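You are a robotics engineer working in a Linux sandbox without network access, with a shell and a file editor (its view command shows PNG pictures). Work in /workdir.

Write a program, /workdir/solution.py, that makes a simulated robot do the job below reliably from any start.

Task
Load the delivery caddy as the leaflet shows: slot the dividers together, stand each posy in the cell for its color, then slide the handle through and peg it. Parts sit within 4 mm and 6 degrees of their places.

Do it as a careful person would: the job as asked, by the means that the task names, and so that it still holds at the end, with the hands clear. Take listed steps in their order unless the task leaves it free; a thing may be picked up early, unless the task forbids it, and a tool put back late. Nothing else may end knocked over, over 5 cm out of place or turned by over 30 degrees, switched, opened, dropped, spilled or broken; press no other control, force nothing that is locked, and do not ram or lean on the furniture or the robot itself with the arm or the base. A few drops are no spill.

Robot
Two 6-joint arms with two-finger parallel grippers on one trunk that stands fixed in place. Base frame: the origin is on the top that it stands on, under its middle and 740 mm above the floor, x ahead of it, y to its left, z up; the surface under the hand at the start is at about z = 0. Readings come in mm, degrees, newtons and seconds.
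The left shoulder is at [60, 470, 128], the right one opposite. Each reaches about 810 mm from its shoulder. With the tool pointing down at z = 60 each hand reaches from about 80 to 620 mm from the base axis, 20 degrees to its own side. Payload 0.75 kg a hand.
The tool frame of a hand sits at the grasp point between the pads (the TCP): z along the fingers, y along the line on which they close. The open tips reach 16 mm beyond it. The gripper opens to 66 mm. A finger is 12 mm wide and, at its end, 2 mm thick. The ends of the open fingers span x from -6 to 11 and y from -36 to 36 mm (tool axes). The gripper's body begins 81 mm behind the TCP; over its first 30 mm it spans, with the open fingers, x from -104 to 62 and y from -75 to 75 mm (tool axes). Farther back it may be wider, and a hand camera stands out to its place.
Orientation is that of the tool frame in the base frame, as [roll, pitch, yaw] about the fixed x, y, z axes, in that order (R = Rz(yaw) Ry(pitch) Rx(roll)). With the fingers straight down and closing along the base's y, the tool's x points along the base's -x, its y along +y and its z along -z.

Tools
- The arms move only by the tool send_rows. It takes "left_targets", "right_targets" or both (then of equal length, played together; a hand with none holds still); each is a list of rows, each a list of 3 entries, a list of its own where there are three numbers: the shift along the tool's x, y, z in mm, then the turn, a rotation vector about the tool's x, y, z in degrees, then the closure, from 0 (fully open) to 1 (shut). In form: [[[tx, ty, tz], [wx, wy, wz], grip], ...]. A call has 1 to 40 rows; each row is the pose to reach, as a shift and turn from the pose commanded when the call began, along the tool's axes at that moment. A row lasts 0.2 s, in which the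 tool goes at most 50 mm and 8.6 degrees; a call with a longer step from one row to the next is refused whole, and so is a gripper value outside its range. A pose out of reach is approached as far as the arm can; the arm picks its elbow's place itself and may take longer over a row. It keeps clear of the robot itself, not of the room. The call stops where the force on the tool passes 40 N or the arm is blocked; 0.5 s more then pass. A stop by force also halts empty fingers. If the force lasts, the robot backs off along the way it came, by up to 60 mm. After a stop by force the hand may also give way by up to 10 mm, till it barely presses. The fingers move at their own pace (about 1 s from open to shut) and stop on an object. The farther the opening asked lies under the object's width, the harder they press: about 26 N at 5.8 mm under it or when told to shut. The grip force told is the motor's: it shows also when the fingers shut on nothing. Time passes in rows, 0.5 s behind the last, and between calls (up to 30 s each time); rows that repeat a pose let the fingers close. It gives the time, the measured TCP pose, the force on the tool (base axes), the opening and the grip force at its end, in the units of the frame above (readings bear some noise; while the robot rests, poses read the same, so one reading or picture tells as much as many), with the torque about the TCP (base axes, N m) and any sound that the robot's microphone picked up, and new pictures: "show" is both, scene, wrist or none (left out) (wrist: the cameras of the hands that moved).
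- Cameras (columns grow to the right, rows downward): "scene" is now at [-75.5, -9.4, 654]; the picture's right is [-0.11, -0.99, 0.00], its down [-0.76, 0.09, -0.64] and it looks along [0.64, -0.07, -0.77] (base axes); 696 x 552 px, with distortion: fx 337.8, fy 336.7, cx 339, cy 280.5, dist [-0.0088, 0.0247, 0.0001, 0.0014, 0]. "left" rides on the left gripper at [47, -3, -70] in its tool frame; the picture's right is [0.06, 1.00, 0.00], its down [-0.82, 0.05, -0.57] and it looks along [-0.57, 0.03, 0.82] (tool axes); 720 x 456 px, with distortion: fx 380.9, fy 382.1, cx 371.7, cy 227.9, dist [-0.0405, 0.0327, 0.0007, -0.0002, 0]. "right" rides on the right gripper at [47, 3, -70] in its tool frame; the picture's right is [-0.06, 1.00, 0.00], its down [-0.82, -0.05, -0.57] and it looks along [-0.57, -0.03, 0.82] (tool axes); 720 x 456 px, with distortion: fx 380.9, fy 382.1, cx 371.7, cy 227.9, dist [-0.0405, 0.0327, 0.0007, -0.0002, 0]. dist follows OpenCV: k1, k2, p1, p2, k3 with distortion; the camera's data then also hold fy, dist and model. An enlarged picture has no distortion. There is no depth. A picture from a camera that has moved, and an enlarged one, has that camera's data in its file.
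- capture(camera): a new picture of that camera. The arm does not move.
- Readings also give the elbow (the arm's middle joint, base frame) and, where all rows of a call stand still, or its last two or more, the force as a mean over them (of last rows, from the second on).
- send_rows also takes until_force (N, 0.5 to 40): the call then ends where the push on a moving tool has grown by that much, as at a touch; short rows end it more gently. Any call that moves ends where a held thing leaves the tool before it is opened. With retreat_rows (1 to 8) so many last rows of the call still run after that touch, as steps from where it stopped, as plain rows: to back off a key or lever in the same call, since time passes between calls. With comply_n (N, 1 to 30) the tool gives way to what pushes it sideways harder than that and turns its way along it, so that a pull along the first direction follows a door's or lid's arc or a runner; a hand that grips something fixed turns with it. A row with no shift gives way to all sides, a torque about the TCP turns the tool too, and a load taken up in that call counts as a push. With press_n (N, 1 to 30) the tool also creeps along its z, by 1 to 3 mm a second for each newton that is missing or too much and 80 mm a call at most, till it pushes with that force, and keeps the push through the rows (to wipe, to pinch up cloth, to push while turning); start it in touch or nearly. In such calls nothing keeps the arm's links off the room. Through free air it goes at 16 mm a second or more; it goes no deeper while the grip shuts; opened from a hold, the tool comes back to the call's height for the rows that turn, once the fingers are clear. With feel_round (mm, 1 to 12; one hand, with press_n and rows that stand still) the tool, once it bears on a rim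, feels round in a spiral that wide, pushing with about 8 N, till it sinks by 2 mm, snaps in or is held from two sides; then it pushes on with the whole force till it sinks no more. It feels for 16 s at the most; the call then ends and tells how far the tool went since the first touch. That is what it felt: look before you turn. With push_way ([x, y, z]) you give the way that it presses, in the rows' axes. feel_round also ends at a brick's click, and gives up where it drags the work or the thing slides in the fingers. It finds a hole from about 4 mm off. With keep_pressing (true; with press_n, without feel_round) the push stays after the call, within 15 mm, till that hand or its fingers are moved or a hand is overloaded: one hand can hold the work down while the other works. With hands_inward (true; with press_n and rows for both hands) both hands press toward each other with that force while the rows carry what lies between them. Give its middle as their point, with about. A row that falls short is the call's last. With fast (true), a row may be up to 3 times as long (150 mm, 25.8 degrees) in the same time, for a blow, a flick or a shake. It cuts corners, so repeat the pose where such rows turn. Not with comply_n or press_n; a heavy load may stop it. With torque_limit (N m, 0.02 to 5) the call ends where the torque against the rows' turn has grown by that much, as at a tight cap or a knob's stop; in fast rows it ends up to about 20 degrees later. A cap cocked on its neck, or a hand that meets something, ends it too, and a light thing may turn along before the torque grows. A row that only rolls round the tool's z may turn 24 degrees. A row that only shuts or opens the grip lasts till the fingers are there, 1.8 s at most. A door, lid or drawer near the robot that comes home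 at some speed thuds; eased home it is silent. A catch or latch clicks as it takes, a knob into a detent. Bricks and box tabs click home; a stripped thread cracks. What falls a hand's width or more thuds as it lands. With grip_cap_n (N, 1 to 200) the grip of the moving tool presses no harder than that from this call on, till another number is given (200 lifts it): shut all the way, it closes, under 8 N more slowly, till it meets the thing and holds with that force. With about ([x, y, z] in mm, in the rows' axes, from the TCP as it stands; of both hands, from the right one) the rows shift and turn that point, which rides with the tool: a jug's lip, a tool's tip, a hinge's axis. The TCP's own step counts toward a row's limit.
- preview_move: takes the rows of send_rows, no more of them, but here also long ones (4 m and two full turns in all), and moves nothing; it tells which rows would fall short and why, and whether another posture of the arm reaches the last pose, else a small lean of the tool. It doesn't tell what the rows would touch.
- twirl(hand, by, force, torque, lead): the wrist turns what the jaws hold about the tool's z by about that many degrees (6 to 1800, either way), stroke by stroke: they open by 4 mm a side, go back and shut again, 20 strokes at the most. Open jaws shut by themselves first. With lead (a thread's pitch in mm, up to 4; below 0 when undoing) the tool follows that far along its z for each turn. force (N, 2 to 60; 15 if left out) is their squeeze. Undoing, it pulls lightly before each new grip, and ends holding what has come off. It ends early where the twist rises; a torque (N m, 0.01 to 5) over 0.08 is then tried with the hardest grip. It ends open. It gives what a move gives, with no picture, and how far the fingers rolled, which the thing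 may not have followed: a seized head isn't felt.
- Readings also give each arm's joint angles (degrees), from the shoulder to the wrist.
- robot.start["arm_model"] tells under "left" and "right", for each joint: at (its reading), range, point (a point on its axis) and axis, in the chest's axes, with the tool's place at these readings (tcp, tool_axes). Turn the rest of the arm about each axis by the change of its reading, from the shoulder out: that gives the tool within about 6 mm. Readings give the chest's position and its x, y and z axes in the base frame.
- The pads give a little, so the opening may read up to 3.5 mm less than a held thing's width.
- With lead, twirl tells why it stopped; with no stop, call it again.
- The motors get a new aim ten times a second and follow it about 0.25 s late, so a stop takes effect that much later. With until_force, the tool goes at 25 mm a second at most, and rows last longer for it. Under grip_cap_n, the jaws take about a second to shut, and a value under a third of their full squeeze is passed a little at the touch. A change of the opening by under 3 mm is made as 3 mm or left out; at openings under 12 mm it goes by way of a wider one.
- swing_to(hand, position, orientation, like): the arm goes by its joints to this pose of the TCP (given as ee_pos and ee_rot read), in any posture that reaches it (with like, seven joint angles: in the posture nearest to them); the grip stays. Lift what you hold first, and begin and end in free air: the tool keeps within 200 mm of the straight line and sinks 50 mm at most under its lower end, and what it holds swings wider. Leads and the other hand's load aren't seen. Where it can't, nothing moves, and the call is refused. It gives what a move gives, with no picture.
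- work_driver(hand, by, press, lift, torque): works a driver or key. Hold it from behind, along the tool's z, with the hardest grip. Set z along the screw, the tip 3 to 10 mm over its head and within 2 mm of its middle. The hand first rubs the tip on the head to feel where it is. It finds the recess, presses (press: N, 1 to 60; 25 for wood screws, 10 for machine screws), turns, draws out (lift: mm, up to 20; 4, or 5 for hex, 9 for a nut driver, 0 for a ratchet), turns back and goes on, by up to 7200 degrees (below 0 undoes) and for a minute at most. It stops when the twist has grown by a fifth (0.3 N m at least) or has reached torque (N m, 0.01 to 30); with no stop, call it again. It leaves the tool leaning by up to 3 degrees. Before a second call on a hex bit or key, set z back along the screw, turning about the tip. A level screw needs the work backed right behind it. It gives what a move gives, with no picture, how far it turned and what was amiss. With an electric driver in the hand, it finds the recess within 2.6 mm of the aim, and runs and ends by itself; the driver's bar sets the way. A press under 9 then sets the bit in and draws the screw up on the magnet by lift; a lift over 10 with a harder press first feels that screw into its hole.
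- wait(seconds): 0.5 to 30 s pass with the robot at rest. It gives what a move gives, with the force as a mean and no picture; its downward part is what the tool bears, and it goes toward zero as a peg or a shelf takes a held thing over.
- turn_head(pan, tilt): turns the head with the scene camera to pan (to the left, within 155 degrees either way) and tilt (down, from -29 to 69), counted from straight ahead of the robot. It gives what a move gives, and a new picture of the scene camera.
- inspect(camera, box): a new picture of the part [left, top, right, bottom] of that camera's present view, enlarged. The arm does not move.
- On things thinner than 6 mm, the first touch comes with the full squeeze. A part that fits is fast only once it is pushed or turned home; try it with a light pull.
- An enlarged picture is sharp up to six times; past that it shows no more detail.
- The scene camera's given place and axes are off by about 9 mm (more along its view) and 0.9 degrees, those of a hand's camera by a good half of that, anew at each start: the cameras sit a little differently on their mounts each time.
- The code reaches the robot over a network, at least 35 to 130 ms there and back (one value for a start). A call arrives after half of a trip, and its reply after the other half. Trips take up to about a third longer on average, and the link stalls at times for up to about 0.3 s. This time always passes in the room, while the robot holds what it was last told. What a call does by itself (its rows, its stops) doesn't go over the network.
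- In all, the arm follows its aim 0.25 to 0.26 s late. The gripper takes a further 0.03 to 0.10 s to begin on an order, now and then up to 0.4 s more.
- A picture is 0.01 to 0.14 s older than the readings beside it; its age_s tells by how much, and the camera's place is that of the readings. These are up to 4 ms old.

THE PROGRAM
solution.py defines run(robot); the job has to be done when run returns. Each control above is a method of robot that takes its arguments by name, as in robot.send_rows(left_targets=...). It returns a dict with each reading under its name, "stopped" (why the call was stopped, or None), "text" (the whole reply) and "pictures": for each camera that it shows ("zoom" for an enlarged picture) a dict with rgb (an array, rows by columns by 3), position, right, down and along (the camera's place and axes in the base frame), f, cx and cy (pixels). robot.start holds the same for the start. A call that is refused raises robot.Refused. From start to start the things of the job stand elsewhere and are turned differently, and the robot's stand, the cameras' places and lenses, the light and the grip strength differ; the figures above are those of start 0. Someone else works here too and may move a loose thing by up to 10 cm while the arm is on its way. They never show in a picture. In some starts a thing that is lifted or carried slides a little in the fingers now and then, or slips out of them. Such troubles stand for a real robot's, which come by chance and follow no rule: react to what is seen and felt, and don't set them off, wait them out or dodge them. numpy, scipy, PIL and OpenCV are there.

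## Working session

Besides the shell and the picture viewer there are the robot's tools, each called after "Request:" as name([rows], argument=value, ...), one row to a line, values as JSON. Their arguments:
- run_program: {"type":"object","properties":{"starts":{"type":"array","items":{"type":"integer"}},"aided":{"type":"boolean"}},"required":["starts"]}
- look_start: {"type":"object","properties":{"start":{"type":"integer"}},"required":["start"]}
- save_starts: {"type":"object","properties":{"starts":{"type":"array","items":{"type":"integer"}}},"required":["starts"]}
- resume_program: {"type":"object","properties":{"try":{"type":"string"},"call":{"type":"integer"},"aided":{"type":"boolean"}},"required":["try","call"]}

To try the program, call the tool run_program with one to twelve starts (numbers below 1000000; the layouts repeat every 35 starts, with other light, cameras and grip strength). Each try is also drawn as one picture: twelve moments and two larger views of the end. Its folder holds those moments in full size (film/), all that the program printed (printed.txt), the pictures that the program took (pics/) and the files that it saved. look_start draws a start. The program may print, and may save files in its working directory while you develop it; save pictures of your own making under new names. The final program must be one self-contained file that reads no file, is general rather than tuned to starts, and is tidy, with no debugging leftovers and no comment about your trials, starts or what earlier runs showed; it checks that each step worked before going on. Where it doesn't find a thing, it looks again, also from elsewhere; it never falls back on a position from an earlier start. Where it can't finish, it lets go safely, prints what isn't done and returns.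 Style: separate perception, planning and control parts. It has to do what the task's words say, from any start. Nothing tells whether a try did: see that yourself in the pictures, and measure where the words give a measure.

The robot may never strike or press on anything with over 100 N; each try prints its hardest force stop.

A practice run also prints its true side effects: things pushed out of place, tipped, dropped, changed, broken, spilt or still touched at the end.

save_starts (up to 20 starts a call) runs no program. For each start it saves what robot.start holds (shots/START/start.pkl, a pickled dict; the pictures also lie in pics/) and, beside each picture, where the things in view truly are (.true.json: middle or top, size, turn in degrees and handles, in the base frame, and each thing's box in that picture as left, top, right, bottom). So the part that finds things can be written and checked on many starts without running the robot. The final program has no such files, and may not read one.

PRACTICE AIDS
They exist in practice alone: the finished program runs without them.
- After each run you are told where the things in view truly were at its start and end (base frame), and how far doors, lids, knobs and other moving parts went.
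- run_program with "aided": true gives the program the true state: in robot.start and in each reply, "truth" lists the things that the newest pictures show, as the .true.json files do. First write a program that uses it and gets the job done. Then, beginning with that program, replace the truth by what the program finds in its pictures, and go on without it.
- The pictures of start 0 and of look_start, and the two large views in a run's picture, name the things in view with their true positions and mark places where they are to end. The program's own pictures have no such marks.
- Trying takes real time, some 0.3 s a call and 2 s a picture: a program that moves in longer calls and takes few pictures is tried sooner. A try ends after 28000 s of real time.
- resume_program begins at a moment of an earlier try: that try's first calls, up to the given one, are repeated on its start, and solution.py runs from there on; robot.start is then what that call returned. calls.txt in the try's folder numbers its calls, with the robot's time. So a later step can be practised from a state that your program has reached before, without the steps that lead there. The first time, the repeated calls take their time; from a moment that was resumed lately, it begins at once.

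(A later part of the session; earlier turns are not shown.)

Request:
run_program(starts=[460,461,462,463,474,475,476,477,478,479], aided=true)

```text
start 460: the program ran to its end; ended at 505 s after 343 calls; force stops 0; side effects: none; picture: runs/045_start460/film.png
truly, at the start (base frame, mm): delivery caddy middle [320.0, 158.0, 87.0], turned -88.0 degrees; long divider middle [394.0, 468.0, 28.0], turned -5.0 degrees; short divider middle [315.0, 440.0, 28.0], turned -5.0 degrees; short divider middle [465.0, 425.0, 28.0], turned -5.0 degrees; short divider middle [387.0, 397.0, 28.0], turned -5.0 degrees; table posy middle [454.0, -192.0, 62.0], turned -5.0 degrees; table posy middle [129.0, -5.0, 62.0], turned -104.0 degrees; table posy middle [473.0, 157.0, 62.0], turned -98.0 degrees; table posy middle [87.0, 104.0, 62.0], turned 127.0 degrees; table posy middle [127.0, -203.0, 62.0], turned 143.0 degrees; table posy middle [374.0, -84.0, 62.0], turned 180.0 degrees; table posy middle [249.0, -191.0, 62.0], turned -157.0 degrees; table posy middle [449.0, 2.0, 62.0], turned 16.0 degrees; handle bar middle [199.0, 104.0, 9.0], turned -92.0 degrees; handle peg middle [178.0, 402.0, 8.0], turned 7.0 degrees; handle peg middle [151.0, 352.0, 8.0], turned 98.0 degrees
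truly, at the end (base frame, mm): delivery caddy middle [318.0, 141.0, 87.0], turned -88.0 degrees; long divider middle [318.0, 140.0, 32.0], turned -88.0 degrees; short divider middle [318.0, 141.0, 32.0], turned 2.0 degrees; short divider middle [320.0, 77.0, 32.0], turned 2.0 degrees; short divider middle [316.0, 204.0, 32.0], turned -178.0 degrees; table posy middle [454.0, -192.0, 62.0], turned -5.0 degrees; table posy middle [129.0, -5.0, 62.0], turned -104.0 degrees; table posy middle [473.0, 157.0, 62.0], turned -98.0 degrees; table posy middle [87.0, 104.0, 62.0], turned 127.0 degrees; table posy middle [127.0, -203.0, 62.0], turned 143.0 degrees; table posy middle [374.0, -84.0, 62.0], turned 180.0 degrees; table posy middle [249.0, -191.0, 62.0], turned -157.0 degrees; table posy middle [449.0, 2.0, 62.0], turned 16.0 degrees; handle bar middle [199.0, 104.0, 9.0], turned -92.0 degrees; handle peg middle [178.0, 402.0, 8.0], turned 7.0 degrees; handle peg middle [151.0, 352.0, 8.0], turned 98.0 degrees
4 setbacks; Not done: the yellow posy of the back row, the pink posy of the back row, the purple posy of the bac done 339 143 722 (0.83, 521)

start 461: the program ran to its end; ended at 546 s after 341 calls; force stops 0; side effects: none; picture: runs/045_start461/film.png
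truly, at the start (base frame, mm): delivery caddy middle [398.0, 57.0, 87.0], turned -86.0 degrees; long divider middle [389.0, 345.0, 28.0], turned 5.0 degrees; short divider middle [317.0, 303.0, 28.0], turned 5.0 degrees; short divider middle [466.0, 315.0, 28.0], turned 5.0 degrees; short divider middle [394.0, 273.0, 28.0], turned 5.0 degrees; table posy middle [104.0, -121.0, 62.0], turned 148.0 degrees; table posy middle [454.0, -146.0, 62.0], turned 170.0 degrees; table posy middle [323.0, -330.0, 62.0], turned 163.0 degrees; table posy middle [499.0, -296.0, 62.0], turned -104.0 degrees; table posy middle [69.0, -208.0, 62.0], turned 23.0 degrees; table posy middle [410.0, -278.0, 62.0], turned -175.0 degrees; table posy middle [368.0, -147.0, 62.0], turned 163.0 degrees; table posy middle [170.0, -227.0, 62.0], turned -107.0 degrees; handle bar middle [268.0, 9.0, 9.0], turned -97.0 degrees; handle peg middle [131.0, 118.0, 8.0], turned -153.0 degrees; handle peg middle [302.0, 415.0, 8.0], turned 36.0 degrees
truly, at the end (base frame, mm): delivery caddy middle [393.0, 59.0, 87.0], turned -83.0 degrees; long divider middle [393.0, 59.0, 32.0], turned -83.0 degrees; short divider middle [401.0, -4.0, 32.0], turned -173.0 degrees; short divider middle [393.0, 59.0, 32.0], turned -173.0 degrees; short divider middle [385.0, 122.0, 32.0], turned 7.0 degrees; table posy middle [104.0, -121.0, 62.0], turned 148.0 degrees; table posy middle [454.0, -146.0, 62.0], turned 170.0 degrees; table posy middle [323.0, -330.0, 62.0], turned 163.0 degrees; table posy middle [499.0, -296.0, 62.0], turned -104.0 degrees; table posy middle [69.0, -208.0, 62.0], turned 23.0 degrees; table posy middle [410.0, -278.0, 62.0], turned -175.0 degrees; table posy middle [368.0, -147.0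, 62.0], turned 163.0 degrees; table posy middle [170.0, -227.0, 62.0], turned -107.0 degrees; handle bar middle [268.0, 9.0, 9.0], turned -97.0 degrees; handle peg middle [131.0, 118.0, 8.0], turned -153.0 degrees; handle peg middle [302.0, 415.0, 8.0], turned 36.0 degrees
4 setbacks; Not done: the yellow posy of the back row, the pink posy of the back row, the purple posy of the bac done 337 140 766 (0.91, 1001)

start 462: the program ran to its end; ended at 743 s after 302 calls; force stops 0; side effects: none; picture: runs/045_start462/film.png
truly, at the start (base frame, mm): delivery caddy middle [330.0, 9.0, 87.0], turned -89.0 degrees; long divider middle [400.0, 331.0, 28.0], turned 0.0 degrees; short divider middle [325.0, 295.0, 28.0], turned 0.0 degrees; short divider middle [475.0, 295.0, 28.0], turned 0.0 degrees; short divider middle [400.0, 259.0, 28.0], turned 0.0 degrees; table posy middle [461.0, -60.0, 62.0], turned -99.0 degrees; table posy middle [330.0, -248.0, 62.0], turned 109.0 degrees; table posy middle [456.0, -287.0, 62.0], turned -35.0 degrees; table posy middle [231.0, -228.0, 62.0], turned 60.0 degrees; table posy middle [68.0, -201.0, 62.0], turned -3.0 degrees; table posy middle [206.0, -317.0, 62.0], turned -101.0 degrees; table posy middle [469.0, -155.0, 62.0], turned 11.0 degrees; table posy middle [164.0, -70.0, 62.0], turned -104.0 degrees; handle bar middle [220.0, 30.0, 9.0], turned -90.0 degrees; handle peg middle [481.0, 383.0, 8.0], turned -8.0 degrees; handle peg middle [132.0, 81.0, 8.0], turned -59.0 degrees
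truly, at the end (base frame, mm): delivery caddy middle [330.0, 9.0, 87.0], turned -89.0 degrees; long divider middle [397.0, 373.0, 11.0], turned 3.0 degrees; short divider middle [325.0, 293.0, 28.0], turned 0.0 degrees; short divider middle [475.0, 294.0, 28.0], turned 0.0 degrees; short divider middle [401.0, 256.0, 28.0], turned 0.0 degrees; table posy middle [461.0, -60.0, 62.0], turned -99.0 degrees; table posy middle [330.0, -248.0, 62.0], turned 109.0 degrees; table posy middle [456.0, -287.0, 62.0], turned -35.0 degrees; table posy middle [231.0, -228.0, 62.0], turned 60.0 degrees; table posy middle [68.0, -201.0, 62.0], turned -3.0 degrees; table posy middle [206.0, -317.0, 62.0], turned -101.0 degrees; table posy middle [469.0, -155.0, 62.0], turned 11.0 degrees; table posy middle [164.0, -70.0, 62.0], turned -104.0 degrees; handle bar middle [220.0, 30.0, 9.0], turned -90.0 degrees; handle peg middle [484.0, 381.0, 8.0], turned -11.0 degrees; handle peg middle [132.0, 81.0, 8.0], turned -59.0 degrees
7 setbacks; Not done: the long divider, the right short divider, the middle short divider, the left short divide done 301 174 1111 (0.94, 1053)

start 463: the program ran to its end; ended at 605 s after 399 calls; force stops 0; side effects: none; picture: runs/045_start463/film.png
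truly, at the start (base frame, mm): delivery caddy middle [329.0, -29.0, 87.0], turned -90.0 degrees; long divider middle [404.0, 329.0, 28.0], turned -11.0 degrees; short divider middle [324.0, 307.0, 28.0], turned -11.0 degrees; short divider middle [471.0, 279.0, 28.0], turned -11.0 degrees; short divider middle [391.0, 258.0, 28.0], turned -11.0 degrees; table posy middle [419.0, -370.0, 62.0], turned -91.0 degrees; table posy middle [250.0, -277.0, 62.0], turned -79.0 degrees; table posy middle [477.0, -279.0, 62.0], turned -77.0 degrees; table posy middle [69.0, -106.0, 62.0], turned -108.0 degrees; table posy middle [282.0, -373.0, 62.0], turned 40.0 degrees; table posy middle [558.0, -286.0, 62.0], turned -107.0 degrees; table posy middle [382.0, -223.0, 62.0], turned -85.0 degrees; table posy middle [168.0, -287.0, 62.0], turned -111.0 degrees; handle bar middle [183.0, -42.0, 9.0], turned -78.0 degrees; handle peg middle [441.0, 207.0, 8.0], turned -38.0 degrees; handle peg middle [397.0, 143.0, 8.0], turned 110.0 degrees
truly, at the end (base frame, mm): delivery caddy middle [329.0, -29.0, 87.0], turned -90.0 degrees; long divider middle [329.0, -29.0, 32.0], turned -90.0 degrees; short divider middle [328.0, -29.0, 32.0], turned 1.0 degrees; short divider middle [328.0, 35.0, 32.0], turned 1.0 degrees; short divider middle [329.0, -92.0, 32.0], turned 1.0 degrees; table posy middle [419.0, -370.0, 62.0], turned -91.0 degrees; table posy middle [250.0, -277.0, 62.0], turned -79.0 degrees; table posy middle [477.0, -279.0, 62.0], turned -77.0 degrees; table posy middle [69.0, -106.0, 62.0], turned -108.0 degrees; table posy middle [282.0, -373.0, 62.0], turned 40.0 degrees; table posy middle [558.0, -286.0, 62.0], turned -107.0 degrees; table posy middle [382.0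, -223.0, 62.0], turned -85.0 degrees; table posy middle [168.0, -287.0, 62.0], turned -111.0 degrees; handle bar middle [183.0, -42.0, 9.0], turned -78.0 degrees; handle peg middle [441.0, 207.0, 8.0], turned -38.0 degrees; handle peg middle [397.0, 143.0, 8.0], turned 110.0 degrees
4 setbacks; Not done: the yellow posy of the back row, the pink posy of the back row, the purple posy of the bac done 395 165 864 (0.93, 863)

start 474: the program ran to its end; ended at 1057 s after 547 calls; force stops 0; side effects: none; picture: runs/045_start474/film.png
truly, at the start (base frame, mm): delivery caddy middle [354.0, 84.0, 87.0], turned -86.0 degrees; long divider middle [395.0, 382.0, 28.0], turned -6.0 degrees; short divider middle [316.0, 354.0, 28.0], turned -6.0 degrees; short divider middle [466.0, 338.0, 28.0], turned -6.0 degrees; short divider middle [387.0, 310.0, 28.0], turned -6.0 degrees; table posy middle [292.0, -288.0, 62.0], turned 90.0 degrees; table posy middle [347.0, -184.0, 62.0], turned 73.0 degrees; table posy middle [558.0, -324.0, 62.0], turned -147.0 degrees; table posy middle [111.0, -109.0, 62.0], turned -137.0 degrees; table posy middle [56.0, -214.0, 62.0], turned 81.0 degrees; table posy middle [374.0, -288.0, 62.0], turned -82.0 degrees; table posy middle [461.0, -181.0, 62.0], turned 152.0 degrees; table posy middle [170.0, -279.0, 62.0], turned -129.0 degrees; handle bar middle [225.0, -38.0, 9.0], turned -81.0 degrees; handle peg middle [141.0, 42.0, 8.0], turned -116.0 degrees; handle peg middle [125.0, 267.0, 8.0], turned -150.0 degrees
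truly, at the end (base frame, mm): delivery caddy middle [354.0, 84.0, 87.0], turned -86.0 degrees; long divider middle [354.0, 84.0, 32.0], turned -86.0 degrees; short divider middle [354.0, 83.0, 32.0], turned -176.0 degrees; short divider middle [462.0, 345.0, 20.0], turned -28.0 degrees; short divider middle [359.0, 21.0, 32.0], turned 4.0 degrees; table posy middle [292.0, -288.0, 62.0], turned 90.0 degrees; table posy middle [347.0, -184.0, 62.0], turned 73.0 degrees; table posy middle [558.0, -324.0, 62.0], turned -147.0 degrees; table posy middle [111.0, -109.0, 62.0], turned -137.0 degrees; table posy middle [56.0, -214.0, 62.0], turned 81.0 degrees; table posy middle [374.0, -288.0, 62.0], turned -82.0 degrees; table posy middle [461.0, -181.0, 62.0], turned 152.0 degrees; table posy middle [170.0, -279.0, 62.0], turned -129.0 degrees; handle bar middle [225.0, -38.0, 9.0], turned -81.0 degrees; handle peg middle [141.0, 42.0, 8.0], turned -116.0 degrees; handle peg middle [125.0, 267.0, 8.0], turned -150.0 degrees
11 setbacks; Not done: the left short divider, the yellow posy of the back row, the pink posy of the back row, th done 543 287 1309 (0.92, 495)

start 475: the program ran to its end; ended at 656 s after 463 calls; force stops 0; side effects: none; picture: runs/045_start475/film.png
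truly, at the start (base frame, mm): delivery caddy middle [384.0, 67.0, 87.0], turned -95.0 degrees; long divider middle [400.0, 364.0, 28.0], turned -12.0 degrees; short divider middle [320.0, 344.0, 28.0], turned -12.0 degrees; short divider middle [467.0, 314.0, 28.0], turned -12.0 degrees; short divider middle [386.0, 294.0, 28.0], turned -12.0 degrees; table posy middle [103.0, -124.0, 62.0], turned 124.0 degrees; table posy middle [449.0, -315.0, 62.0], turned 6.0 degrees; table posy middle [299.0, -348.0, 62.0], turned 87.0 degrees; table posy middle [100.0, 7.0, 62.0], turned -42.0 degrees; table posy middle [299.0, -272.0, 62.0], turned -161.0 degrees; table posy middle [415.0, -231.0, 62.0], turned 103.0 degrees; table posy middle [33.0, -215.0, 62.0], turned 57.0 degrees; table posy middle [305.0, -176.0, 62.0], turned 36.0 degrees; handle bar middle [189.0, -49.0, 9.0], turned 84.0 degrees; handle peg middle [177.0, 179.0, 8.0], turned 169.0 degrees; handle peg middle [115.0, 185.0, 8.0], turned 80.0 degrees
truly, at the end (base frame, mm): delivery caddy middle [384.0, 67.0, 87.0], turned -95.0 degrees; long divider middle [384.0, 67.0, 32.0], turned -95.0 degrees; short divider middle [385.0, 67.0, 32.0], turned -5.0 degrees; short divider middle [379.0, 3.0, 32.0], turned -5.0 degrees; short divider middle [391.0, 130.0, 32.0], turned -5.0 degrees; table posy middle [103.0, -124.0, 62.0], turned 124.0 degrees; table posy middle [449.0, -315.0, 62.0], turned 6.0 degrees; table posy middle [299.0, -348.0, 62.0], turned 87.0 degrees; table posy middle [100.0, 7.0, 62.0], turned -42.0 degrees; table posy middle [299.0, -272.0, 62.0], turned -161.0 degrees; table posy middle [415.0, -231.0, 62.0], turned 103.0 degrees; table posy middle [33.0, -215.0, 62.0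], turned 57.0 degrees; table posy middle [305.0, -176.0, 62.0], turned 36.0 degrees; handle bar middle [189.0, -49.0, 9.0], turned 84.0 degrees; handle peg middle [177.0, 179.0, 8.0], turned 169.0 degrees; handle peg middle [115.0, 185.0, 8.0], turned 80.0 degrees
3 setbacks; Not done: the yellow posy of the back row, the pink posy of the back row, the purple posy of the bac done 459 198 957 (0.89, 589)

start 476: the program ran to its end; ended at 522 s after 328 calls; force stops 0; side effects: none; picture: runs/045_start476/film.png
truly, at the start (base frame, mm): delivery caddy middle [322.0, 14.0, 87.0], turned -91.0 degrees; long divider middle [400.0, 331.0, 28.0], turned 0.0 degrees; short divider middle [325.0, 295.0, 28.0], turned 0.0 degrees; short divider middle [475.0, 295.0, 28.0], turned 0.0 degrees; short divider middle [400.0, 259.0, 28.0], turned 0.0 degrees; table posy middle [421.0, -189.0, 62.0], turned 8.0 degrees; table posy middle [329.0, -233.0, 62.0], turned 18.0 degrees; table posy middle [574.0, -241.0, 62.0], turned 61.0 degrees; table posy middle [84.0, -118.0, 62.0], turned 48.0 degrees; table posy middle [452.0, 56.0, 62.0], turned 35.0 degrees; table posy middle [294.0, -334.0, 62.0], turned 56.0 degrees; table posy middle [224.0, -200.0, 62.0], turned 162.0 degrees; table posy middle [616.0, -338.0, 62.0], turned 81.0 degrees; handle bar middle [219.0, 36.0, 9.0], turned -89.0 degrees; handle peg middle [401.0, 399.0, 8.0], turned -15.0 degrees; handle peg middle [168.0, 20.0, 8.0], turned 1.0 degrees
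truly, at the end (base frame, mm): delivery caddy middle [322.0, 16.0, 87.0], turned -91.0 degrees; long divider middle [322.0, 16.0, 32.0], turned -91.0 degrees; short divider middle [321.0, -48.0, 32.0], turned -1.0 degrees; short divider middle [323.0, 79.0, 32.0], turned -1.0 degrees; short divider middle [321.0, 16.0, 32.0], turned 179.0 degrees; table posy middle [421.0, -189.0, 62.0], turned 8.0 degrees; table posy middle [329.0, -233.0, 62.0], turned 18.0 degrees; table posy middle [574.0, -241.0, 62.0], turned 61.0 degrees; table posy middle [84.0, -118.0, 62.0], turned 48.0 degrees; table posy middle [452.0, 56.0, 62.0], turned 35.0 degrees; table posy middle [294.0, -334.0, 62.0], turned 56.0 degrees; table posy middle [224.0, -200.0, 62.0], turned 162.0 degrees; table posy middle [616.0, -338.0, 62.0], turned 81.0 degrees; handle bar middle [219.0, 36.0, 9.0], turned -89.0 degrees; handle peg middle [401.0, 399.0, 8.0], turned -15.0 degrees; handle peg middle [168.0, 20.0, 8.0], turned 1.0 degrees
4 setbacks; Not done: the yellow posy of the back row, the pink posy of the back row, the purple posy of the bac done 324 134 732 (0.93, 892)

start 477: the program ran to its end; ended at 625 s after 422 calls; force stops 0; side effects: none; picture: runs/045_start477/film.png
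truly, at the start (base frame, mm): delivery caddy middle [327.0, 20.0, 87.0], turned -92.0 degrees; long divider middle [408.0, 364.0, 28.0], turned 11.0 degrees; short divider middle [342.0, 314.0, 28.0], turned 11.0 degrees; short divider middle [489.0, 343.0, 28.0], turned 11.0 degrees; short divider middle [422.0, 294.0, 28.0], turned 11.0 degrees; table posy middle [531.0, -347.0, 62.0], turned 166.0 degrees; table posy middle [300.0, -231.0, 62.0], turned -98.0 degrees; table posy middle [569.0, -242.0, 62.0], turned 37.0 degrees; table posy middle [213.0, -189.0, 62.0], turned -97.0 degrees; table posy middle [143.0, -95.0, 62.0], turned -172.0 degrees; table posy middle [470.0, 33.0, 62.0], turned -167.0 degrees; table posy middle [394.0, -192.0, 62.0], turned 67.0 degrees; table posy middle [354.0, -339.0, 62.0], turned -114.0 degrees; handle bar middle [214.0, 24.0, 9.0], turned -87.0 degrees; handle peg middle [255.0, 217.0, 8.0], turned 2.0 degrees; handle peg middle [457.0, 200.0, 8.0], turned 124.0 degrees
truly, at the end (base frame, mm): delivery caddy middle [327.0, 20.0, 87.0], turned -92.0 degrees; long divider middle [327.0, 20.0, 32.0], turned -92.0 degrees; short divider middle [325.0, -44.0, 32.0], turned -2.0 degrees; short divider middle [329.0, 83.0, 32.0], turned -2.0 degrees; short divider middle [327.0, 19.0, 32.0], turned -2.0 degrees; table posy middle [531.0, -347.0, 62.0], turned 166.0 degrees; table posy middle [300.0, -231.0, 62.0], turned -98.0 degrees; table posy middle [569.0, -242.0, 62.0], turned 37.0 degrees; table posy middle [213.0, -189.0, 62.0], turned -97.0 degrees; table posy middle [143.0, -95.0, 62.0], turned -172.0 degrees; table posy middle [470.0, 33.0, 62.0], turned -167.0 degrees; table posy middle [394.0, -192.0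, 62.0], turned 67.0 degrees; table posy middle [354.0, -339.0, 62.0], turned -114.0 degrees; handle bar middle [214.0, 24.0, 9.0], turned -87.0 degrees; handle peg middle [255.0, 217.0, 8.0], turned 2.0 degrees; handle peg middle [457.0, 200.0, 8.0], turned 124.0 degrees
5 setbacks; Not done: the yellow posy of the back row, the pink posy of the back row, the purple posy of the bac done 418 174 866 (0.94, 438)

start 478: the program ran to its end; ended at 590 s after 391 calls; force stops 0; side effects: none; picture: runs/045_start478/film.png
truly, at the start (base frame, mm): delivery caddy middle [333.0, 80.0, 87.0], turned -96.0 degrees; long divider middle [384.0, 420.0, 28.0], turned 2.0 degrees; short divider middle [310.0, 381.0, 28.0], turned 2.0 degrees; short divider middle [460.0, 387.0, 28.0], turned 2.0 degrees; short divider middle [387.0, 348.0, 28.0], turned 2.0 degrees; table posy middle [129.0, -39.0, 62.0], turned -17.0 degrees; table posy middle [316.0, -186.0, 62.0], turned 125.0 degrees; table posy middle [399.0, -232.0, 62.0], turned 3.0 degrees; table posy middle [478.0, -77.0, 62.0], turned -167.0 degrees; table posy middle [224.0, -197.0, 62.0], turned -64.0 degrees; table posy middle [509.0, -220.0, 62.0], turned -57.0 degrees; table posy middle [399.0, -147.0, 62.0], turned 89.0 degrees; table posy middle [75.0, -218.0, 62.0], turned 30.0 degrees; handle bar middle [201.0, 76.0, 9.0], turned -89.0 degrees; handle peg middle [137.0, 51.0, 8.0], turned 123.0 degrees; handle peg middle [145.0, 100.0, 8.0], turned -40.0 degrees
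truly, at the end (base frame, mm): delivery caddy middle [333.0, 80.0, 87.0], turned -96.0 degrees; long divider middle [332.0, 80.0, 32.0], turned -96.0 degrees; short divider middle [333.0, 80.0, 32.0], turned 174.0 degrees; short divider middle [339.0, 144.0, 32.0], turned -6.0 degrees; short divider middle [326.0, 17.0, 32.0], turned -6.0 degrees; table posy middle [129.0, -39.0, 62.0], turned -17.0 degrees; table posy middle [316.0, -186.0, 62.0], turned 125.0 degrees; table posy middle [399.0, -232.0, 62.0], turned 3.0 degrees; table posy middle [478.0, -77.0, 62.0], turned -167.0 degrees; table posy middle [224.0, -197.0, 62.0], turned -64.0 degrees; table posy middle [509.0, -220.0, 62.0], turned -57.0 degrees; table posy middle [399.0, -147.0, 62.0], turned 89.0 degrees; table posy middle [75.0, -218.0, 62.0], turned 30.0 degrees; handle bar middle [201.0, 76.0, 9.0], turned -89.0 degrees; handle peg middle [137.0, 51.0, 8.0], turned 123.0 degrees; handle peg middle [145.0, 100.0, 8.0], turned -40.0 degrees
5 setbacks; Not done: the yellow posy of the back row, the pink posy of the back row, the purple posy of the bac done 387 170 856 (0.89, 808)

start 479: the program ran to its end; ended at 426 s after 225 calls; force stops 0; side effects: none; picture: runs/045_start479/film.png
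truly, at the start (base frame, mm): delivery caddy middle [334.0, 1.0, 87.0], turned -110.0 degrees; long divider middle [370.0, 303.0, 28.0], turned -7.0 degrees; short divider middle [291.0, 276.0, 28.0], turned -7.0 degrees; short divider middle [440.0, 258.0, 28.0], turned -7.0 degrees; short divider middle [361.0, 231.0, 28.0], turned -7.0 degrees; table posy middle [536.0, -314.0, 62.0], turned -17.0 degrees; table posy middle [31.0, -259.0, 62.0], turned 107.0 degrees; table posy middle [268.0, -291.0, 62.0], turned 1.0 degrees; table posy middle [158.0, -249.0, 62.0], turned 32.0 degrees; table posy middle [256.0, -386.0, 62.0], turned 4.0 degrees; table posy middle [412.0, -336.0, 62.0], turned 27.0 degrees; table posy middle [391.0, -234.0, 62.0], turned 16.0 degrees; table posy middle [107.0, -26.0, 62.0], turned 36.0 degrees; handle bar middle [175.0, 1.0, 9.0], turned -88.0 degrees; handle peg middle [88.0, 128.0, 8.0], turned -126.0 degrees; handle peg middle [275.0, 351.0, 8.0], turned 146.0 degrees
truly, at the end (base frame, mm): delivery caddy middle [334.0, 1.0, 87.0], turned -110.0 degrees; long divider middle [372.0, 347.0, 11.0], turned -5.0 degrees; short divider middle [291.0, 276.0, 28.0], turned -7.0 degrees; short divider middle [440.0, 258.0, 28.0], turned -7.0 degrees; short divider middle [361.0, 231.0, 28.0], turned -7.0 degrees; table posy middle [536.0, -314.0, 62.0], turned -17.0 degrees; table posy middle [31.0, -259.0, 62.0], turned 107.0 degrees; table posy middle [268.0, -291.0, 62.0], turned 1.0 degrees; table posy middle [158.0, -249.0, 62.0], turned 32.0 degrees; table posy middle [256.0, -386.0, 62.0], turned 4.0 degrees; table posy middle [412.0, -336.0, 62.0], turned 27.0 degrees; table posy middle [391.0, -234.0, 62.0], turned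 16.0 degrees; table posy middle [107.0, -26.0, 62.0], turned 36.0 degrees; handle bar middle [175.0, 1.0, 9.0], turned -88.0 degrees; handle peg middle [88.0, 128.0, 8.0], turned -126.0 degrees; handle peg middle [274.0, 354.0, 8.0], turned 147.0 degrees
7 setbacks; Not done: the long divider, the right short divider, the middle short divider, the left short divide done 224 127 708 (0.96, 1087)
```

```bash
cd /workdir; cp dev/v4_clean.py solution.py; for s in 462 479; do echo "#### $s"; grep "INJECT\|FALLEN\|true\|RECOVER\|Setback\|plan\|NOT\|grip\|Error" runs/045_start$s/out.txt | cut -c1-130 | head -32; done
```

```text
#### 462
  plan long divider [396. 339.   7.] 0.5 Pick left lean 0 at -18 (0.2s) call 60
   grip 137.7 left [375.9 338.6  47.2] F [0.7, 0.1, 5.9] o 2.9 31.9  
!! INJECT topple long divider 1 [ 6.9 14.6 20.6]
Setback: the long divider slipped out of the left hand.
   RECOVER False call 71
   FALLEN long divider [ 9. 80.  1.] yaw -178 lean 89
   true [([1.0, 62.0, 18.0], 3), ([-71.0, -10.0, 27.0], 0), ([79.0, -10.0, 27.0], 0), ([5.0, -47.0, 27.0], 0)]
   FALLEN long divider [ 9. 81.  0.] yaw -179 lean 89
   true [([1.0, 62.0, 18.0], 2), ([-71.0, -9.0, 27.0], -1), ([79.0, -10.0, 27.0], -1), ([4.0, -47.0, 27.0], -1)]
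  plan long divider [405. 362.   2.] 6.6 Drag left  (0.3s) call 90
   RECOVER False call 104
   true [([2.0, 70.0, 10.0], 2), ([-71.0, -9.0, 27.0], -1), ([79.0, -10.0, 27.0], -1), ([4.0, -47.0, 27.0], -1)]
   FALLEN long divider [ 1. -1. 50.] yaw 0 lean 26
   true [([2.0, 70.0, 9.0], 2), ([-71.0, -9.0, 26.0], -1), ([79.0, -10.0, 26.0], -1), ([4.0, -47.0, 26.0], -1)]
  plan long divider [397. 312.  32.] 5.9 Pick left lean 0 at -18 (0.4s) call 121
   grip 260.0 left [379.5 294.5  68.1] F [0.2, 0.1, 1.5] o 0.0 25.0  
Setback: the fingers missed the long divider.
   RECOVER True call 131
   true [([2.0, 70.0, 9.0], 2), ([-71.0, -9.0, 26.0], -1), ([79.0, -10.0, 26.0], -1), ([4.0, -47.0, 26.0], -1), ([4.0, -9.0, 7.0],
   FALLEN long divider [-2.  0. 50.] yaw 0 lean 29
   true [([2.0, 71.0, 9.0], 2), ([-71.0, -8.0, 26.0], -1), ([79.0, -9.0, 26.0], -1), ([5.0, -46.0, 26.0], -1)]
  plan long divider [394. 313.  33.] 6.6 Pick left lean 0 at -18 (0.2s) call 148
   grip 317.1 left [371.6 293.3  67.9] F [0.0, -0.1, 1.6] o 0.0 25.5  
Setback: the fingers missed the long divider.
   RECOVER False call 158
   true [([2.0, 71.0, 9.0], 2), ([-71.0, -8.0, 26.0], -1), ([79.0, -9.0, 26.0], -1), ([5.0, -46.0, 26.0], -1)]
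   true [([3.0, 71.0, 8.0], 2), ([-70.0, -8.0, 25.0], -1), ([80.0, -9.0, 25.0], -1), ([5.0, -46.0, 25.0], -1)]
   true [([3.0, 72.0, 7.0], 2), ([-70.0, -7.0, 24.0], -1), ([80.0, -8.0, 25.0], -1), ([6.0, -45.0, 25.0], -1)]
   true [([3.0, 72.0, 7.0], 2), ([-70.0, -7.0, 24.0], -1), ([80.0, -8.0, 25.0], -1), ([6.0, -45.0, 25.0], -1)]
   true [([3.0, 72.0, 7.0], 2), ([-70.0, -7.0, 24.0], -1), ([80.0, -8.0, 25.0], -1), ([6.0, -45.0, 25.0], -1)]
   FALLEN long divider [ -0. -53.  19.] yaw 1 lean 4
   true [([3.0, 72.0, 7.0], 2), ([-70.0, -7.0, 24.0], -1), ([80.0, -8.0, 25.0], -1), ([6.0, -45.0, 25.0], -1), ([5.0, -7.0, 5.0], 
#### 479
  plan long divider [363. 304.   7.] 0.5 Pick left lean 0 at -18 (0.4s) call 60
   grip 141.4 left [344.4 307.4  47.3] F [0.8, -0.3, 7.2] o 3.0 24.2  
!! INJECT topple long divider 1 [ 4.3 14.5 19.6]
Setback: the long divider slipped out of the left hand.
   RECOVER False call 71
   FALLEN long divider [-142. -311.   21.] yaw -81 lean 2
   true [([4.0, 79.0, 10.0], 2), ([-68.0, -1.0, 27.0], 0), ([82.0, -1.0, 28.0], 0), ([7.0, -37.0, 27.0], 0)]
   FALLEN long divider [-142. -311.   21.] yaw -81 lean 2
   true [([4.0, 79.0, 10.0], 2), ([-68.0, -1.0, 27.0], 0), ([82.0, -1.0, 27.0], 0), ([7.0, -38.0, 27.0], 0)]
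  plan long divider [181. -23.  -0.] 1.1 Pick right lean 0 at 40 (0.3s) call 90
   NOT FOUND long divider [(0.31, 170), (0.47, 305)] call 94 o 3 
Setback: the long divider is not where it was expected.
   RECOVER True call 94
   true [([4.0, 79.0, 10.0], 2), ([-68.0, -1.0, 27.0], 0), ([82.0, -1.0, 27.0], 0), ([7.0, -38.0, 27.0], 0)]
   FALLEN long divider [-0. -1. 51.] yaw 0 lean 28
   true [([5.0, 80.0, 8.0], 2), ([-67.0, -0.0, 26.0], 0), ([83.0, -1.0, 26.0], 0), ([7.0, -37.0, 26.0], 0)]
  plan long divider [359. 278.  34.] 5.7 Pick left lean 0 at -18 (0.6s) call 111
   grip 254.0 left [336.3 262.3  69.1] F [1.1, -1.6, 2.2] o 0.0 19.0  
Setback: the fingers missed the long divider.
   RECOVER False call 121
   FALLEN long divider [-139. -329.   21.] yaw 99 lean 1
   true [([5.0, 80.0, 8.0], 2), ([-67.0, -0.0, 26.0], 0), ([83.0, -1.0, 26.0], 0), ([7.0, -37.0, 26.0], 0), ([8.0, -1.0, 7.0], 0)]
   FALLEN long divider [-139. -328.   21.] yaw 99 lean 1
   true [([5.0, 80.0, 7.0], 2), ([-67.0, 0.0, 25.0], 0), ([83.0, -0.0, 25.0], 0), ([8.0, -36.0, 25.0], 0)]
  plan long divider [181. -42.  -0.] 0.9 Pick right lean 0 at -18 (0.4s) call 138
   NOT FOUND long divider [(0.34, 189), (0.37, 185)] call 142 o 5 
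Setback: the long divider is not where it was expected.
   RECOVER True call 142
   FALLEN long divider [ 3. 53. 16.] yaw 0 lean 31
   true [([5.0, 80.0, 7.0], 2), ([-67.0, 0.0, 25.0], 0), ([83.0, -0.0, 25.0], 0), ([8.0, -36.0, 25.0], 0)]
   FALLEN long divider [ 4. 53. 15.] yaw 0 lean 31
   true [([5.0, 80.0, 6.0], 2), ([-67.0, 0.0, 24.0], 0), ([83.0, 0.0, 24.0], 0), ([8.0, -36.0, 24.0], 0)]
```

```bash
cd /workdir; grep "INJECT\|FALLEN\|Setback\|plan.*\(Drag\|Scoop\|None\|lean 90\)\|NOT\|Error" runs/045_start474/out.txt | cut -c1-130 | head -50; grep -c "Drag" runs/045_*/out.txt | tr '\n' ' '; grep -c Scoop runs/045_*/out.txt | tr '\n' ' '
```

```text
!! INJECT topple long divider -1 [-4.2 11.5 16.1]
Setback: the long divider slipped out of the left hand.
   FALLEN long divider [-2. 19. 27.] yaw 0 lean 63
  plan long divider [396. 394.  17.] 18.8 Scoop left  (1.3s) call 81
!! INJECT topple short divider 1 [ 1.  12.2 21.4]
Setback: the short divider slipped out of the left hand.
   FALLEN short divider [  0. -27.  33.] yaw 0 lean 19
  plan short divider [391. 320.  12.] 9.2 Scoop left  (1.0s) call 146
  plan short divider [390. 320.  62.] inf NoneType None  (0.2s) call 158
Setback: no way was found to bring the short divider to its place.
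   FALLEN short divider [  0. -34.  28.] yaw 0 lean 0
   FALLEN short divider [ -0. -37.  28.] yaw 0 lean 0
!! INJECT topple short divider 1 [-5.  11.5 22.9]
Setback: the short divider slipped out of the left hand.
   FALLEN short divider [-76.  19.  19.] yaw 0 lean 89
  plan short divider [318. 363.  19.] 20.8 Pick left lean 90 at -22 (2.1s) call 237
!! INJECT topple short divider -1 [ 4.7 13.3 23.8]
Setback: the short divider slipped out of the left hand.
   FALLEN short divider [ 74. -52.  21.] yaw 0 lean 8
Setback: the short divider is not where it was expected.
   FALLEN short divider [ 74. -52.  21.] yaw 0 lean 7
   NOT FOUND short divider [(0.42, 135), (0.53, 215)] call 371 o 33 
Setback: the short divider is not where it was expected.
   FALLEN short divider [-117. -379.   23.] yaw -75 lean 0
   NOT FOUND short divider [(0.44, 140), (0.47, 138)] call 414 o 34 
Setback: the short divider is not where it was expected.
   FALLEN short divider [ 74. -52.  20.] yaw 0 lean 8
Setback: the short divider has been moved.
Setback: a part is nowhere to be seen.
   FALLEN short divider [-118. -376.   23.] yaw -75 lean 0
   NOT FOUND short divider [(0.41, 128), (0.38, 104)] call 540 o 37 
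Setback: the short divider is not where it was expected.
runs/045_start460/out.txt:1 runs/045_start461/out.txt:0 runs/045_start462/out.txt:1 runs/045_start463/out.txt:2 runs/045_start474/out.txt:0 runs/045_start475/out.txt:8 runs/045_start476/out.txt:0 runs/045_start477/out.txt:1 runs/045_start478/out.txt:2 runs/045_start479/out.txt:0 runs/045_start460/out.txt:1 runs/045_start461/out.txt:1 runs/045_start462/out.txt:0 runs/045_start463/out.txt:1 runs/045_start474/out.txt:2 runs/045_start475/out.txt:0 runs/045_start476/out.txt:1 runs/045_start477/out.txt:3 runs/045_start478/out.txt:0 runs/045_start479/out.txt:3 
```

```bash
cd /workdir/dev; cat w6.py; ls ../runs/045_start4{62,74,79}/seek*.pkl | tr '\n' ' ' | sed 's#../runs/045_start##g'; echo; grep "INJECT\|FALLEN\|true\|Setback\|plan.*\(Drag\|Scoop\|None\|lean 90\)\|NOT\|Error" ../runs/045_start475/out.txt | cut -c1-130 | head -40
```

```text
from w3 import *
from multiprocessing import Pool
def work(c):
    name,sc,dv,views,true=c; out=[]
    for vs in (views,views[-1:]):
        L=[]; d0=Scene.doubt; l0=S.locate
        def loc(*a): L.append([l0(*a),0]); return L[-1][0]
        def doubt(s,f): L[-1][1]=1; return 0
        S.locate=loc; Scene.doubt=doubt; dv.pose=None; sc.seek_fallen([Search(v) for v in vs],dv); S.locate=l0; Scene.doubt=d0
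        out.append(f"     {dv.pose is not None and show(dv,dv.pose)}  <- "+' | '.join(f"{show(dv,f.pose)} {f.merit:.2f}{'' if ok else ' x'}" for f,ok in L[:1]+sorted([l for l in L[1:] if l[1]],key=lambda l:-l[0].merit)[:2]))
    return f"{name} {dv} {apply(inv(dv.taken_from),true).round(0)}\n"+'\n'.join(out)
if __name__=='__main__':
    cv2.setNumThreads(0)
    with Pool(2) as P: print('\n'.join(P.map(work,list(cases(sys.argv[1])),1)))
462/seek1.pkl 462/seek12.pkl 462/seek13.pkl 462/seek16.pkl 462/seek17.pkl 462/seek18.pkl 462/seek19.pkl 462/seek20.pkl 462/seek21.pkl 462/seek24.pkl 462/seek25.pkl 462/seek26.pkl 462/seek27.pkl 462/seek28.pkl 462/seek29.pkl 462/seek30.pkl 462/seek31.pkl 462/seek32.pkl 462/seek33.pkl 462/seek34.pkl 462/seek35.pkl 462/seek36.pkl 462/seek39.pkl 462/seek4.pkl 462/seek40.pkl 462/seek41.pkl 462/seek42.pkl 462/seek43.pkl 462/seek46.pkl 462/seek47.pkl 462/seek5.pkl 462/seek8.pkl 462/seek9.pkl 474/seek1.pkl 474/seek10.pkl 474/seek11.pkl 474/seek14.pkl 474/seek17.pkl 474/seek18.pkl 474/seek19.pkl 474/seek20.pkl 474/seek21.pkl 474/seek24.pkl 474/seek25.pkl 474/seek26.pkl 474/seek27.pkl 474/seek28.pkl 474/seek31.pkl 474/seek32.pkl 474/seek33.pkl 474/seek34.pkl 474/seek35.pkl 474/seek36.pkl 474/seek37.pkl 474/seek38.pkl 474/seek39.pkl 474/seek4.pkl 474/seek42.pkl 474/seek43.pkl 474/seek44.pkl 474/seek45.pkl 474/seek46.pkl 474/seek49.pkl 474/seek50.pkl 474/seek51.pkl 474/seek52.pkl 474/seek53.pkl 474/seek54.pkl 474/seek55.pkl 474/seek56.pkl 474/seek57.pkl 474/seek58.pkl 474/seek59.pkl 474/seek60.pkl 474/seek61.pkl 474/seek64.pkl 474/seek65.pkl 474/seek66.pkl 474/seek67.pkl 474/seek68.pkl 474/seek69.pkl 474/seek7.pkl 474/seek70.pkl 474/seek71.pkl 474/seek72.pkl 479/seek1.pkl 479/seek12.pkl 479/seek13.pkl 479/seek16.pkl 479/seek17.pkl 479/seek20.pkl 479/seek21.pkl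 479/seek24.pkl 479/seek25.pkl 479/seek4.pkl 479/seek5.pkl 479/seek8.pkl 479/seek9.pkl 
!! INJECT topple long divider 1 [-2.  12.8 18. ]
Setback: the long divider slipped out of the left hand.
   FALLEN long divider [ 1. 40. 27.] yaw 0 lean 1
   true [([9.0, 41.0, 28.0], -1), ([-67.0, 3.0, 28.0], -1), ([83.0, 3.0, 28.0], -1), ([8.0, -33.0, 28.0], -1)]
!! INJECT topple short divider -1 [-5.5 12.6 20.4]
Setback: the short divider slipped out of the left hand.
   FALLEN short divider [ -3. -63.  11.] yaw -1 lean 64
   true [([49.0, -255.0, 32.0], -84), ([-66.0, 11.0, 28.0], -2), ([83.0, 7.0, 28.0], -2), ([4.0, -60.0, 11.0], -2)]
  plan short divider [374. 285.  21.] 28.2 Drag left  (0.9s) call 132
  plan short divider [374. 285.  21.] 28.2 Drag left  (2.3s) call 165
!! INJECT topple short divider -1 [ 2.1 14.2 20.1]
Setback: the short divider slipped out of the left hand.
   FALLEN short divider [-76. -11.  19.] yaw -5 lean 90
   FALLEN short divider [ -3. -63.  11.] yaw -1 lean 64
   true [([49.0, -256.0, 32.0], -84), ([-69.0, -8.0, 20.0], -6), ([57.0, -320.0, 33.0], 6), ([4.0, -61.0, 2.0], -2)]
  plan short divider [314. 353.  19.] 22.5 Pick left lean 90 at -22 (1.8s) call 187
  plan short divider [374. 285.  21.] 28.2 Drag left  (1.3s) call 251
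   FALLEN short divider [ -8. -74.   2.] yaw -1 lean 90
   true [([50.0, -256.0, 32.0], -84), ([50.0, -256.0, 32.0], 6), ([57.0, -320.0, 33.0], 6), ([-0.0, -71.0, 2.0], -2)]
  plan short divider [367. 278.   2.] 24.5 Drag left  (0.5s) call 277
   FALLEN short divider [-11. -77.   2.] yaw -1 lean 90
   true [([50.0, -256.0, 32.0], -84), ([50.0, -256.0, 32.0], 6), ([57.0, -320.0, 33.0], 6), ([-3.0, -74.0, 2.0], -2)]
  plan short divider [364. 276.   2.] 18.1 Drag left  (0.3s) call 299
   FALLEN short divider [-14. -82.   2.] yaw -1 lean 90
   true [([50.0, -256.0, 32.0], -84), ([50.0, -256.0, 32.0], 6), ([57.0, -320.0, 33.0], 6), ([-6.0, -79.0, 2.0], -1)]
  plan short divider [360. 271.   2.] 28.1 Drag left  (0.2s) call 321
   FALLEN short divider [-14. -85.   2.] yaw -1 lean 90
   true [([50.0, -256.0, 32.0], -84), ([50.0, -256.0, 32.0], 6), ([57.0, -320.0, 33.0], 6), ([-6.0, -81.0, 2.0], -1)]
  plan short divider [359. 269.   2.] 22.9 Drag left  (0.2s) call 343
   FALLEN short divider [-16. -87.   2.] yaw -1 lean 90
   true [([50.0, -256.0, 32.0], -84), ([50.0, -256.0, 32.0], 6), ([57.0, -320.0, 33.0], 6), ([-8.0, -84.0, 2.0], -1)]
  plan short divider [357. 267.   2.] 29.9 Drag left  (0.3s) call 366
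   FALLEN short divider [-19. -87.   2.] yaw 0 lean 90
   true [([50.0, -256.0, 32.0], -84), ([50.0, -256.0, 32.0], 6), ([57.0, -320.0, 33.0], 6), ([-11.0, -84.0, 2.0], -1)]
  plan short divider [353. 267.   2.] 53.3 Pick left lean 90 at -39 (0.4s) call 391
!! INJECT topple short divider 1 [ 4.8 13.9 21.2]
```

```bash
cd /workdir/dev; cat w3.py | cut -c1-250; grep -A16 "call 277$\|call 321$" ../runs/045_start475/out.txt | grep -v "true\|update" | cut -c1-110; for s in 460 463 477 478; do echo "### $s"; grep "FALLEN\|plan.*\(Drag\|None\|lean 90\)" ../runs/045_start$s/out.txt | grep -B1 -A2 Drag | cut -c1-100; done
```

```text
from data import *
import soldbg as S
def cases(pat):
    for f in sorted(glob.glob(f'/workdir/runs/{pat}/seek*.pkl'),key=lambda f:(f.split('/')[3],int(f.split('seek')[1][:-4]))):
        d=pickle.load(open(f,'rb')); run=f.split('/')[3]
        lost=[i for i in range(14,18) if d['before'][i] is None and d['taken'][i] is not None and d['carrier'][i] is None]
        if not lost or d['before'][1] is None or max(d['views'])>=40 or (run[:3]>'043' and len(d['views'])<3): continue
        sc=Scene(None)
        for t,p,tk,c,s in zip(sc.kit,d['before'],d['taken'],d['carrier'],d['seat']): t.pose,t.taken_from,t.carrier,t.seat=p,tk,None if c is None else sc.kit[c],s
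        dv=sc.kit[lost[0]]; tc=next((t for t in d['truth'] if t['name']=='delivery caddy'),None)
        if tc is None or sc.caddy.pose is None: continue
        W=sc.caddy.pose@inv(truth_pose(tc)); mids=[apply(t.pose,22*Z) for t in sc.things if t.kind==dv.kind]+[np.full(3,1e4)]
        tr=[apply(W,t['centre']) for t in d['truth'] if t['name']==dv.kind]
        if not tr: continue
        true=max(tr,key=lambda c:min(norm(c-m) for m in mids))
        yield run[:3]+'_'+run.split('start')[1]+':'+str(d['views'][-1]),sc,dv,[load_view(f'/workdir/runs/{run}/view{n}.pkl')[0] for n in d['views']],true
def show(dv,p): rel=inv(dv.taken_from)@p; return np.r_[apply(rel,22*Z),heading(rel[1:3,1])].round(0)
if __name__=='__main__':
  ims=[]
  for name,sc,dv,views,true in cases(sys.argv[1]):
    print(name,dv,apply(inv(dv.taken_from),true).round(0),len(views))
    row=[]
    for v in (views[0],views[-1]):
        im=v.rgb[...,::-1]
        if im.shape[1]>800: c=v.project(true).astype(int); im=np.pad(im,((200,200),(200,200),(0,0)))[c[1]+50:c[1]+350,c[0]+90:c[0]+310]
        row.append(cv2.resize(im,(im.shape[1]*300//im.shape[0],300)))
    im=np.hstack(row); im=np.pad(im,((0,0),(0,max(0,700-im.shape[1])),(0,0)))[:,:700].copy(); cv2.putText(im,name+str(apply(inv(dv.taken_from),true).round(0)),(3,14),0,.5,(0,255,255)); ims.append(im)
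  ims+=[0*ims[0]]*(-len(ims)%3); cv2.imwrite('a.png',np.vstack([np.hstack(ims[i:i+3]) for i in range(0,len(ims),3)]))
  plan short divider [367. 278.   2.] 24.5 Drag left  (0.5s) call 277
   find short divider q0.83 n414 d [ 0.4 -0.1 -0.1 -0.2  0.  -0.1]  o 31
   find short divider q0.92 n227 d [-0.2  0.2 -0.8  0.  -0.  -0. ]  o 32
     glide 416.7 left [362.9 259.7  52.9] F [1.7, -0.4, 1.3] o 21.1 0.0  
     glide 417.9 left [363.2 259.9  27.2] F [1.5, -0.6, 3.2] o 21.1 0.1  
     glide 418.6 left [363.  260.   23.8] F [-2.1, 1.5, 1.7] o 21.1 0.0  
     glide 419.4 left [363.9 259.4  23. ] F [-1.6, 1.6, 1.6] o 21.1 0.0  
     glide 420.1 left [363.1 259.   20.3] F [-0.3, -1.1, 3.0] o 21.1 0.0  
     glide 420.9 left [363.1 259.   20.3] F [-1.4, 1.4, 8.1] o 21.1 0.3  
     glide 421.6 left [363.5 258.8  20.2] F [-1.4, 1.8, 15.6] o 21.8 2.0  
     glide 425.9 left [348.1 249.3  74.4] F [-0.3, 0.9, -3.5] o 21.1 0.0  
   RECOVER False call 291
   FALLEN short divider [-11. -77.   2.] yaw -1 lean 90
  plan short divider [364. 276.   2.] 18.1 Drag left  (0.3s) call 299
   find short divider q0.84 n393 d [ 0.5 -0.1 -0.3 -0.1  0.2 -0. ]  o 33
--
  plan short divider [360. 271.   2.] 28.1 Drag left  (0.2s) call 321
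   find short divider q0.77 n362 d [ 0.  -0.2  0.2 -0.1  0.  -0.1]  o 35
   find short divider q0.92 n232 d [-0.1 -0.6 -1.3  0.1 -0.1 -0. ]  o 36
     glide 477.5 left [357.4 262.7  50.3] F [0.7, 0.2, 2.4] o 21.1 0.0  
     glide 478.7 left [356.1 251.   26.5] F [-0.2, -1.5, 2.9] o 21.1 0.1  
     glide 479.4 left [355.7 251.2  24.2] F [-3.6, 1.5, 1.6] o 21.1 0.0  
     glide 480.2 left [355.7 251.5  22.3] F [0.5, 0.1, 4.0] o 21.1 0.0  
     glide 480.9 left [355.9 251.4  22.2] F [-1.1, 1.5, 7.7] o 21.2 0.4  
     glide 481.7 left [356.  251.5  21.9] F [-2.0, 2.4, 13.6] o 21.3 0.7  
     glide 482.4 left [356.4 251.4  21.8] F [-2.5, 5.8, 22.4] o 21.8 1.7  
     glide 486.7 left [345.4 256.7  73.3] F [-0.2, -0.4, -3.5] o 21.1 0.1  
   RECOVER False call 335
   FALLEN short divider [-14. -85.   2.] yaw -1 lean 90
  plan short divider [359. 269.   2.] 22.9 Drag left  (0.2s) call 343
   find short divider q0.79 n372 d [ 0.5  0.  -0.   0.1 -0.   0. ]  o 37
### 460
   FALLEN short divider [ -5. -90.   2.] yaw -10 lean 90
  plan short divider [376. 364.   2.] 13.6 Drag left  (0.6s) call 147
   FALLEN short divider [ -37. -349.  100.] yaw 8 lean 5
   FALLEN short divider [ -5. -90.   2.] yaw -10 lean 90
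### 463
   FALLEN long divider [ 1. 73.  1.] yaw 0 lean 90
  plan long divider [405. 343.   2.] 7.9 Drag left  (0.5s) call 82
   FALLEN long divider [ 1. 74.  2.] yaw 180 lean 90
  plan long divider [404. 345.   2.] 9.0 Drag left  (0.4s) call 103
   FALLEN long divider [ 3. 90.  1.] yaw -1 lean 90
  plan long divider [409. 359.   2.] 19.7 Pick left lean 90 at -82 (0.7s) call 129
### 477
   FALLEN short divider [ 73. -18.  17.] yaw -7 lean 89
  plan short divider [490. 354.  20.] 22.5 Drag left  (0.2s) call 341
   FALLEN short divider [ 69. -23.  18.] yaw -7 lean 89
  plan short divider [487. 348.  20.] 22.2 Pick left lean 90 at 26 (0.5s) call 364
### 478
   FALLEN long divider [-3. 74.  1.] yaw 0 lean 90
  plan long divider [374. 437.   1.] 7.8 Drag left  (0.6s) call 81
   FALLEN long divider [-2. 79.  1.] yaw 0 lean 90
  plan long divider [375. 442.   2.] 8.2 Drag left  (0.1s) call 104
   FALLEN long divider [ 2. 92.  1.] yaw 0 lean 90
  plan long divider [378. 455.   2.] 18.8 Pick left lean 90 at -18 (2.4s) call 126
```

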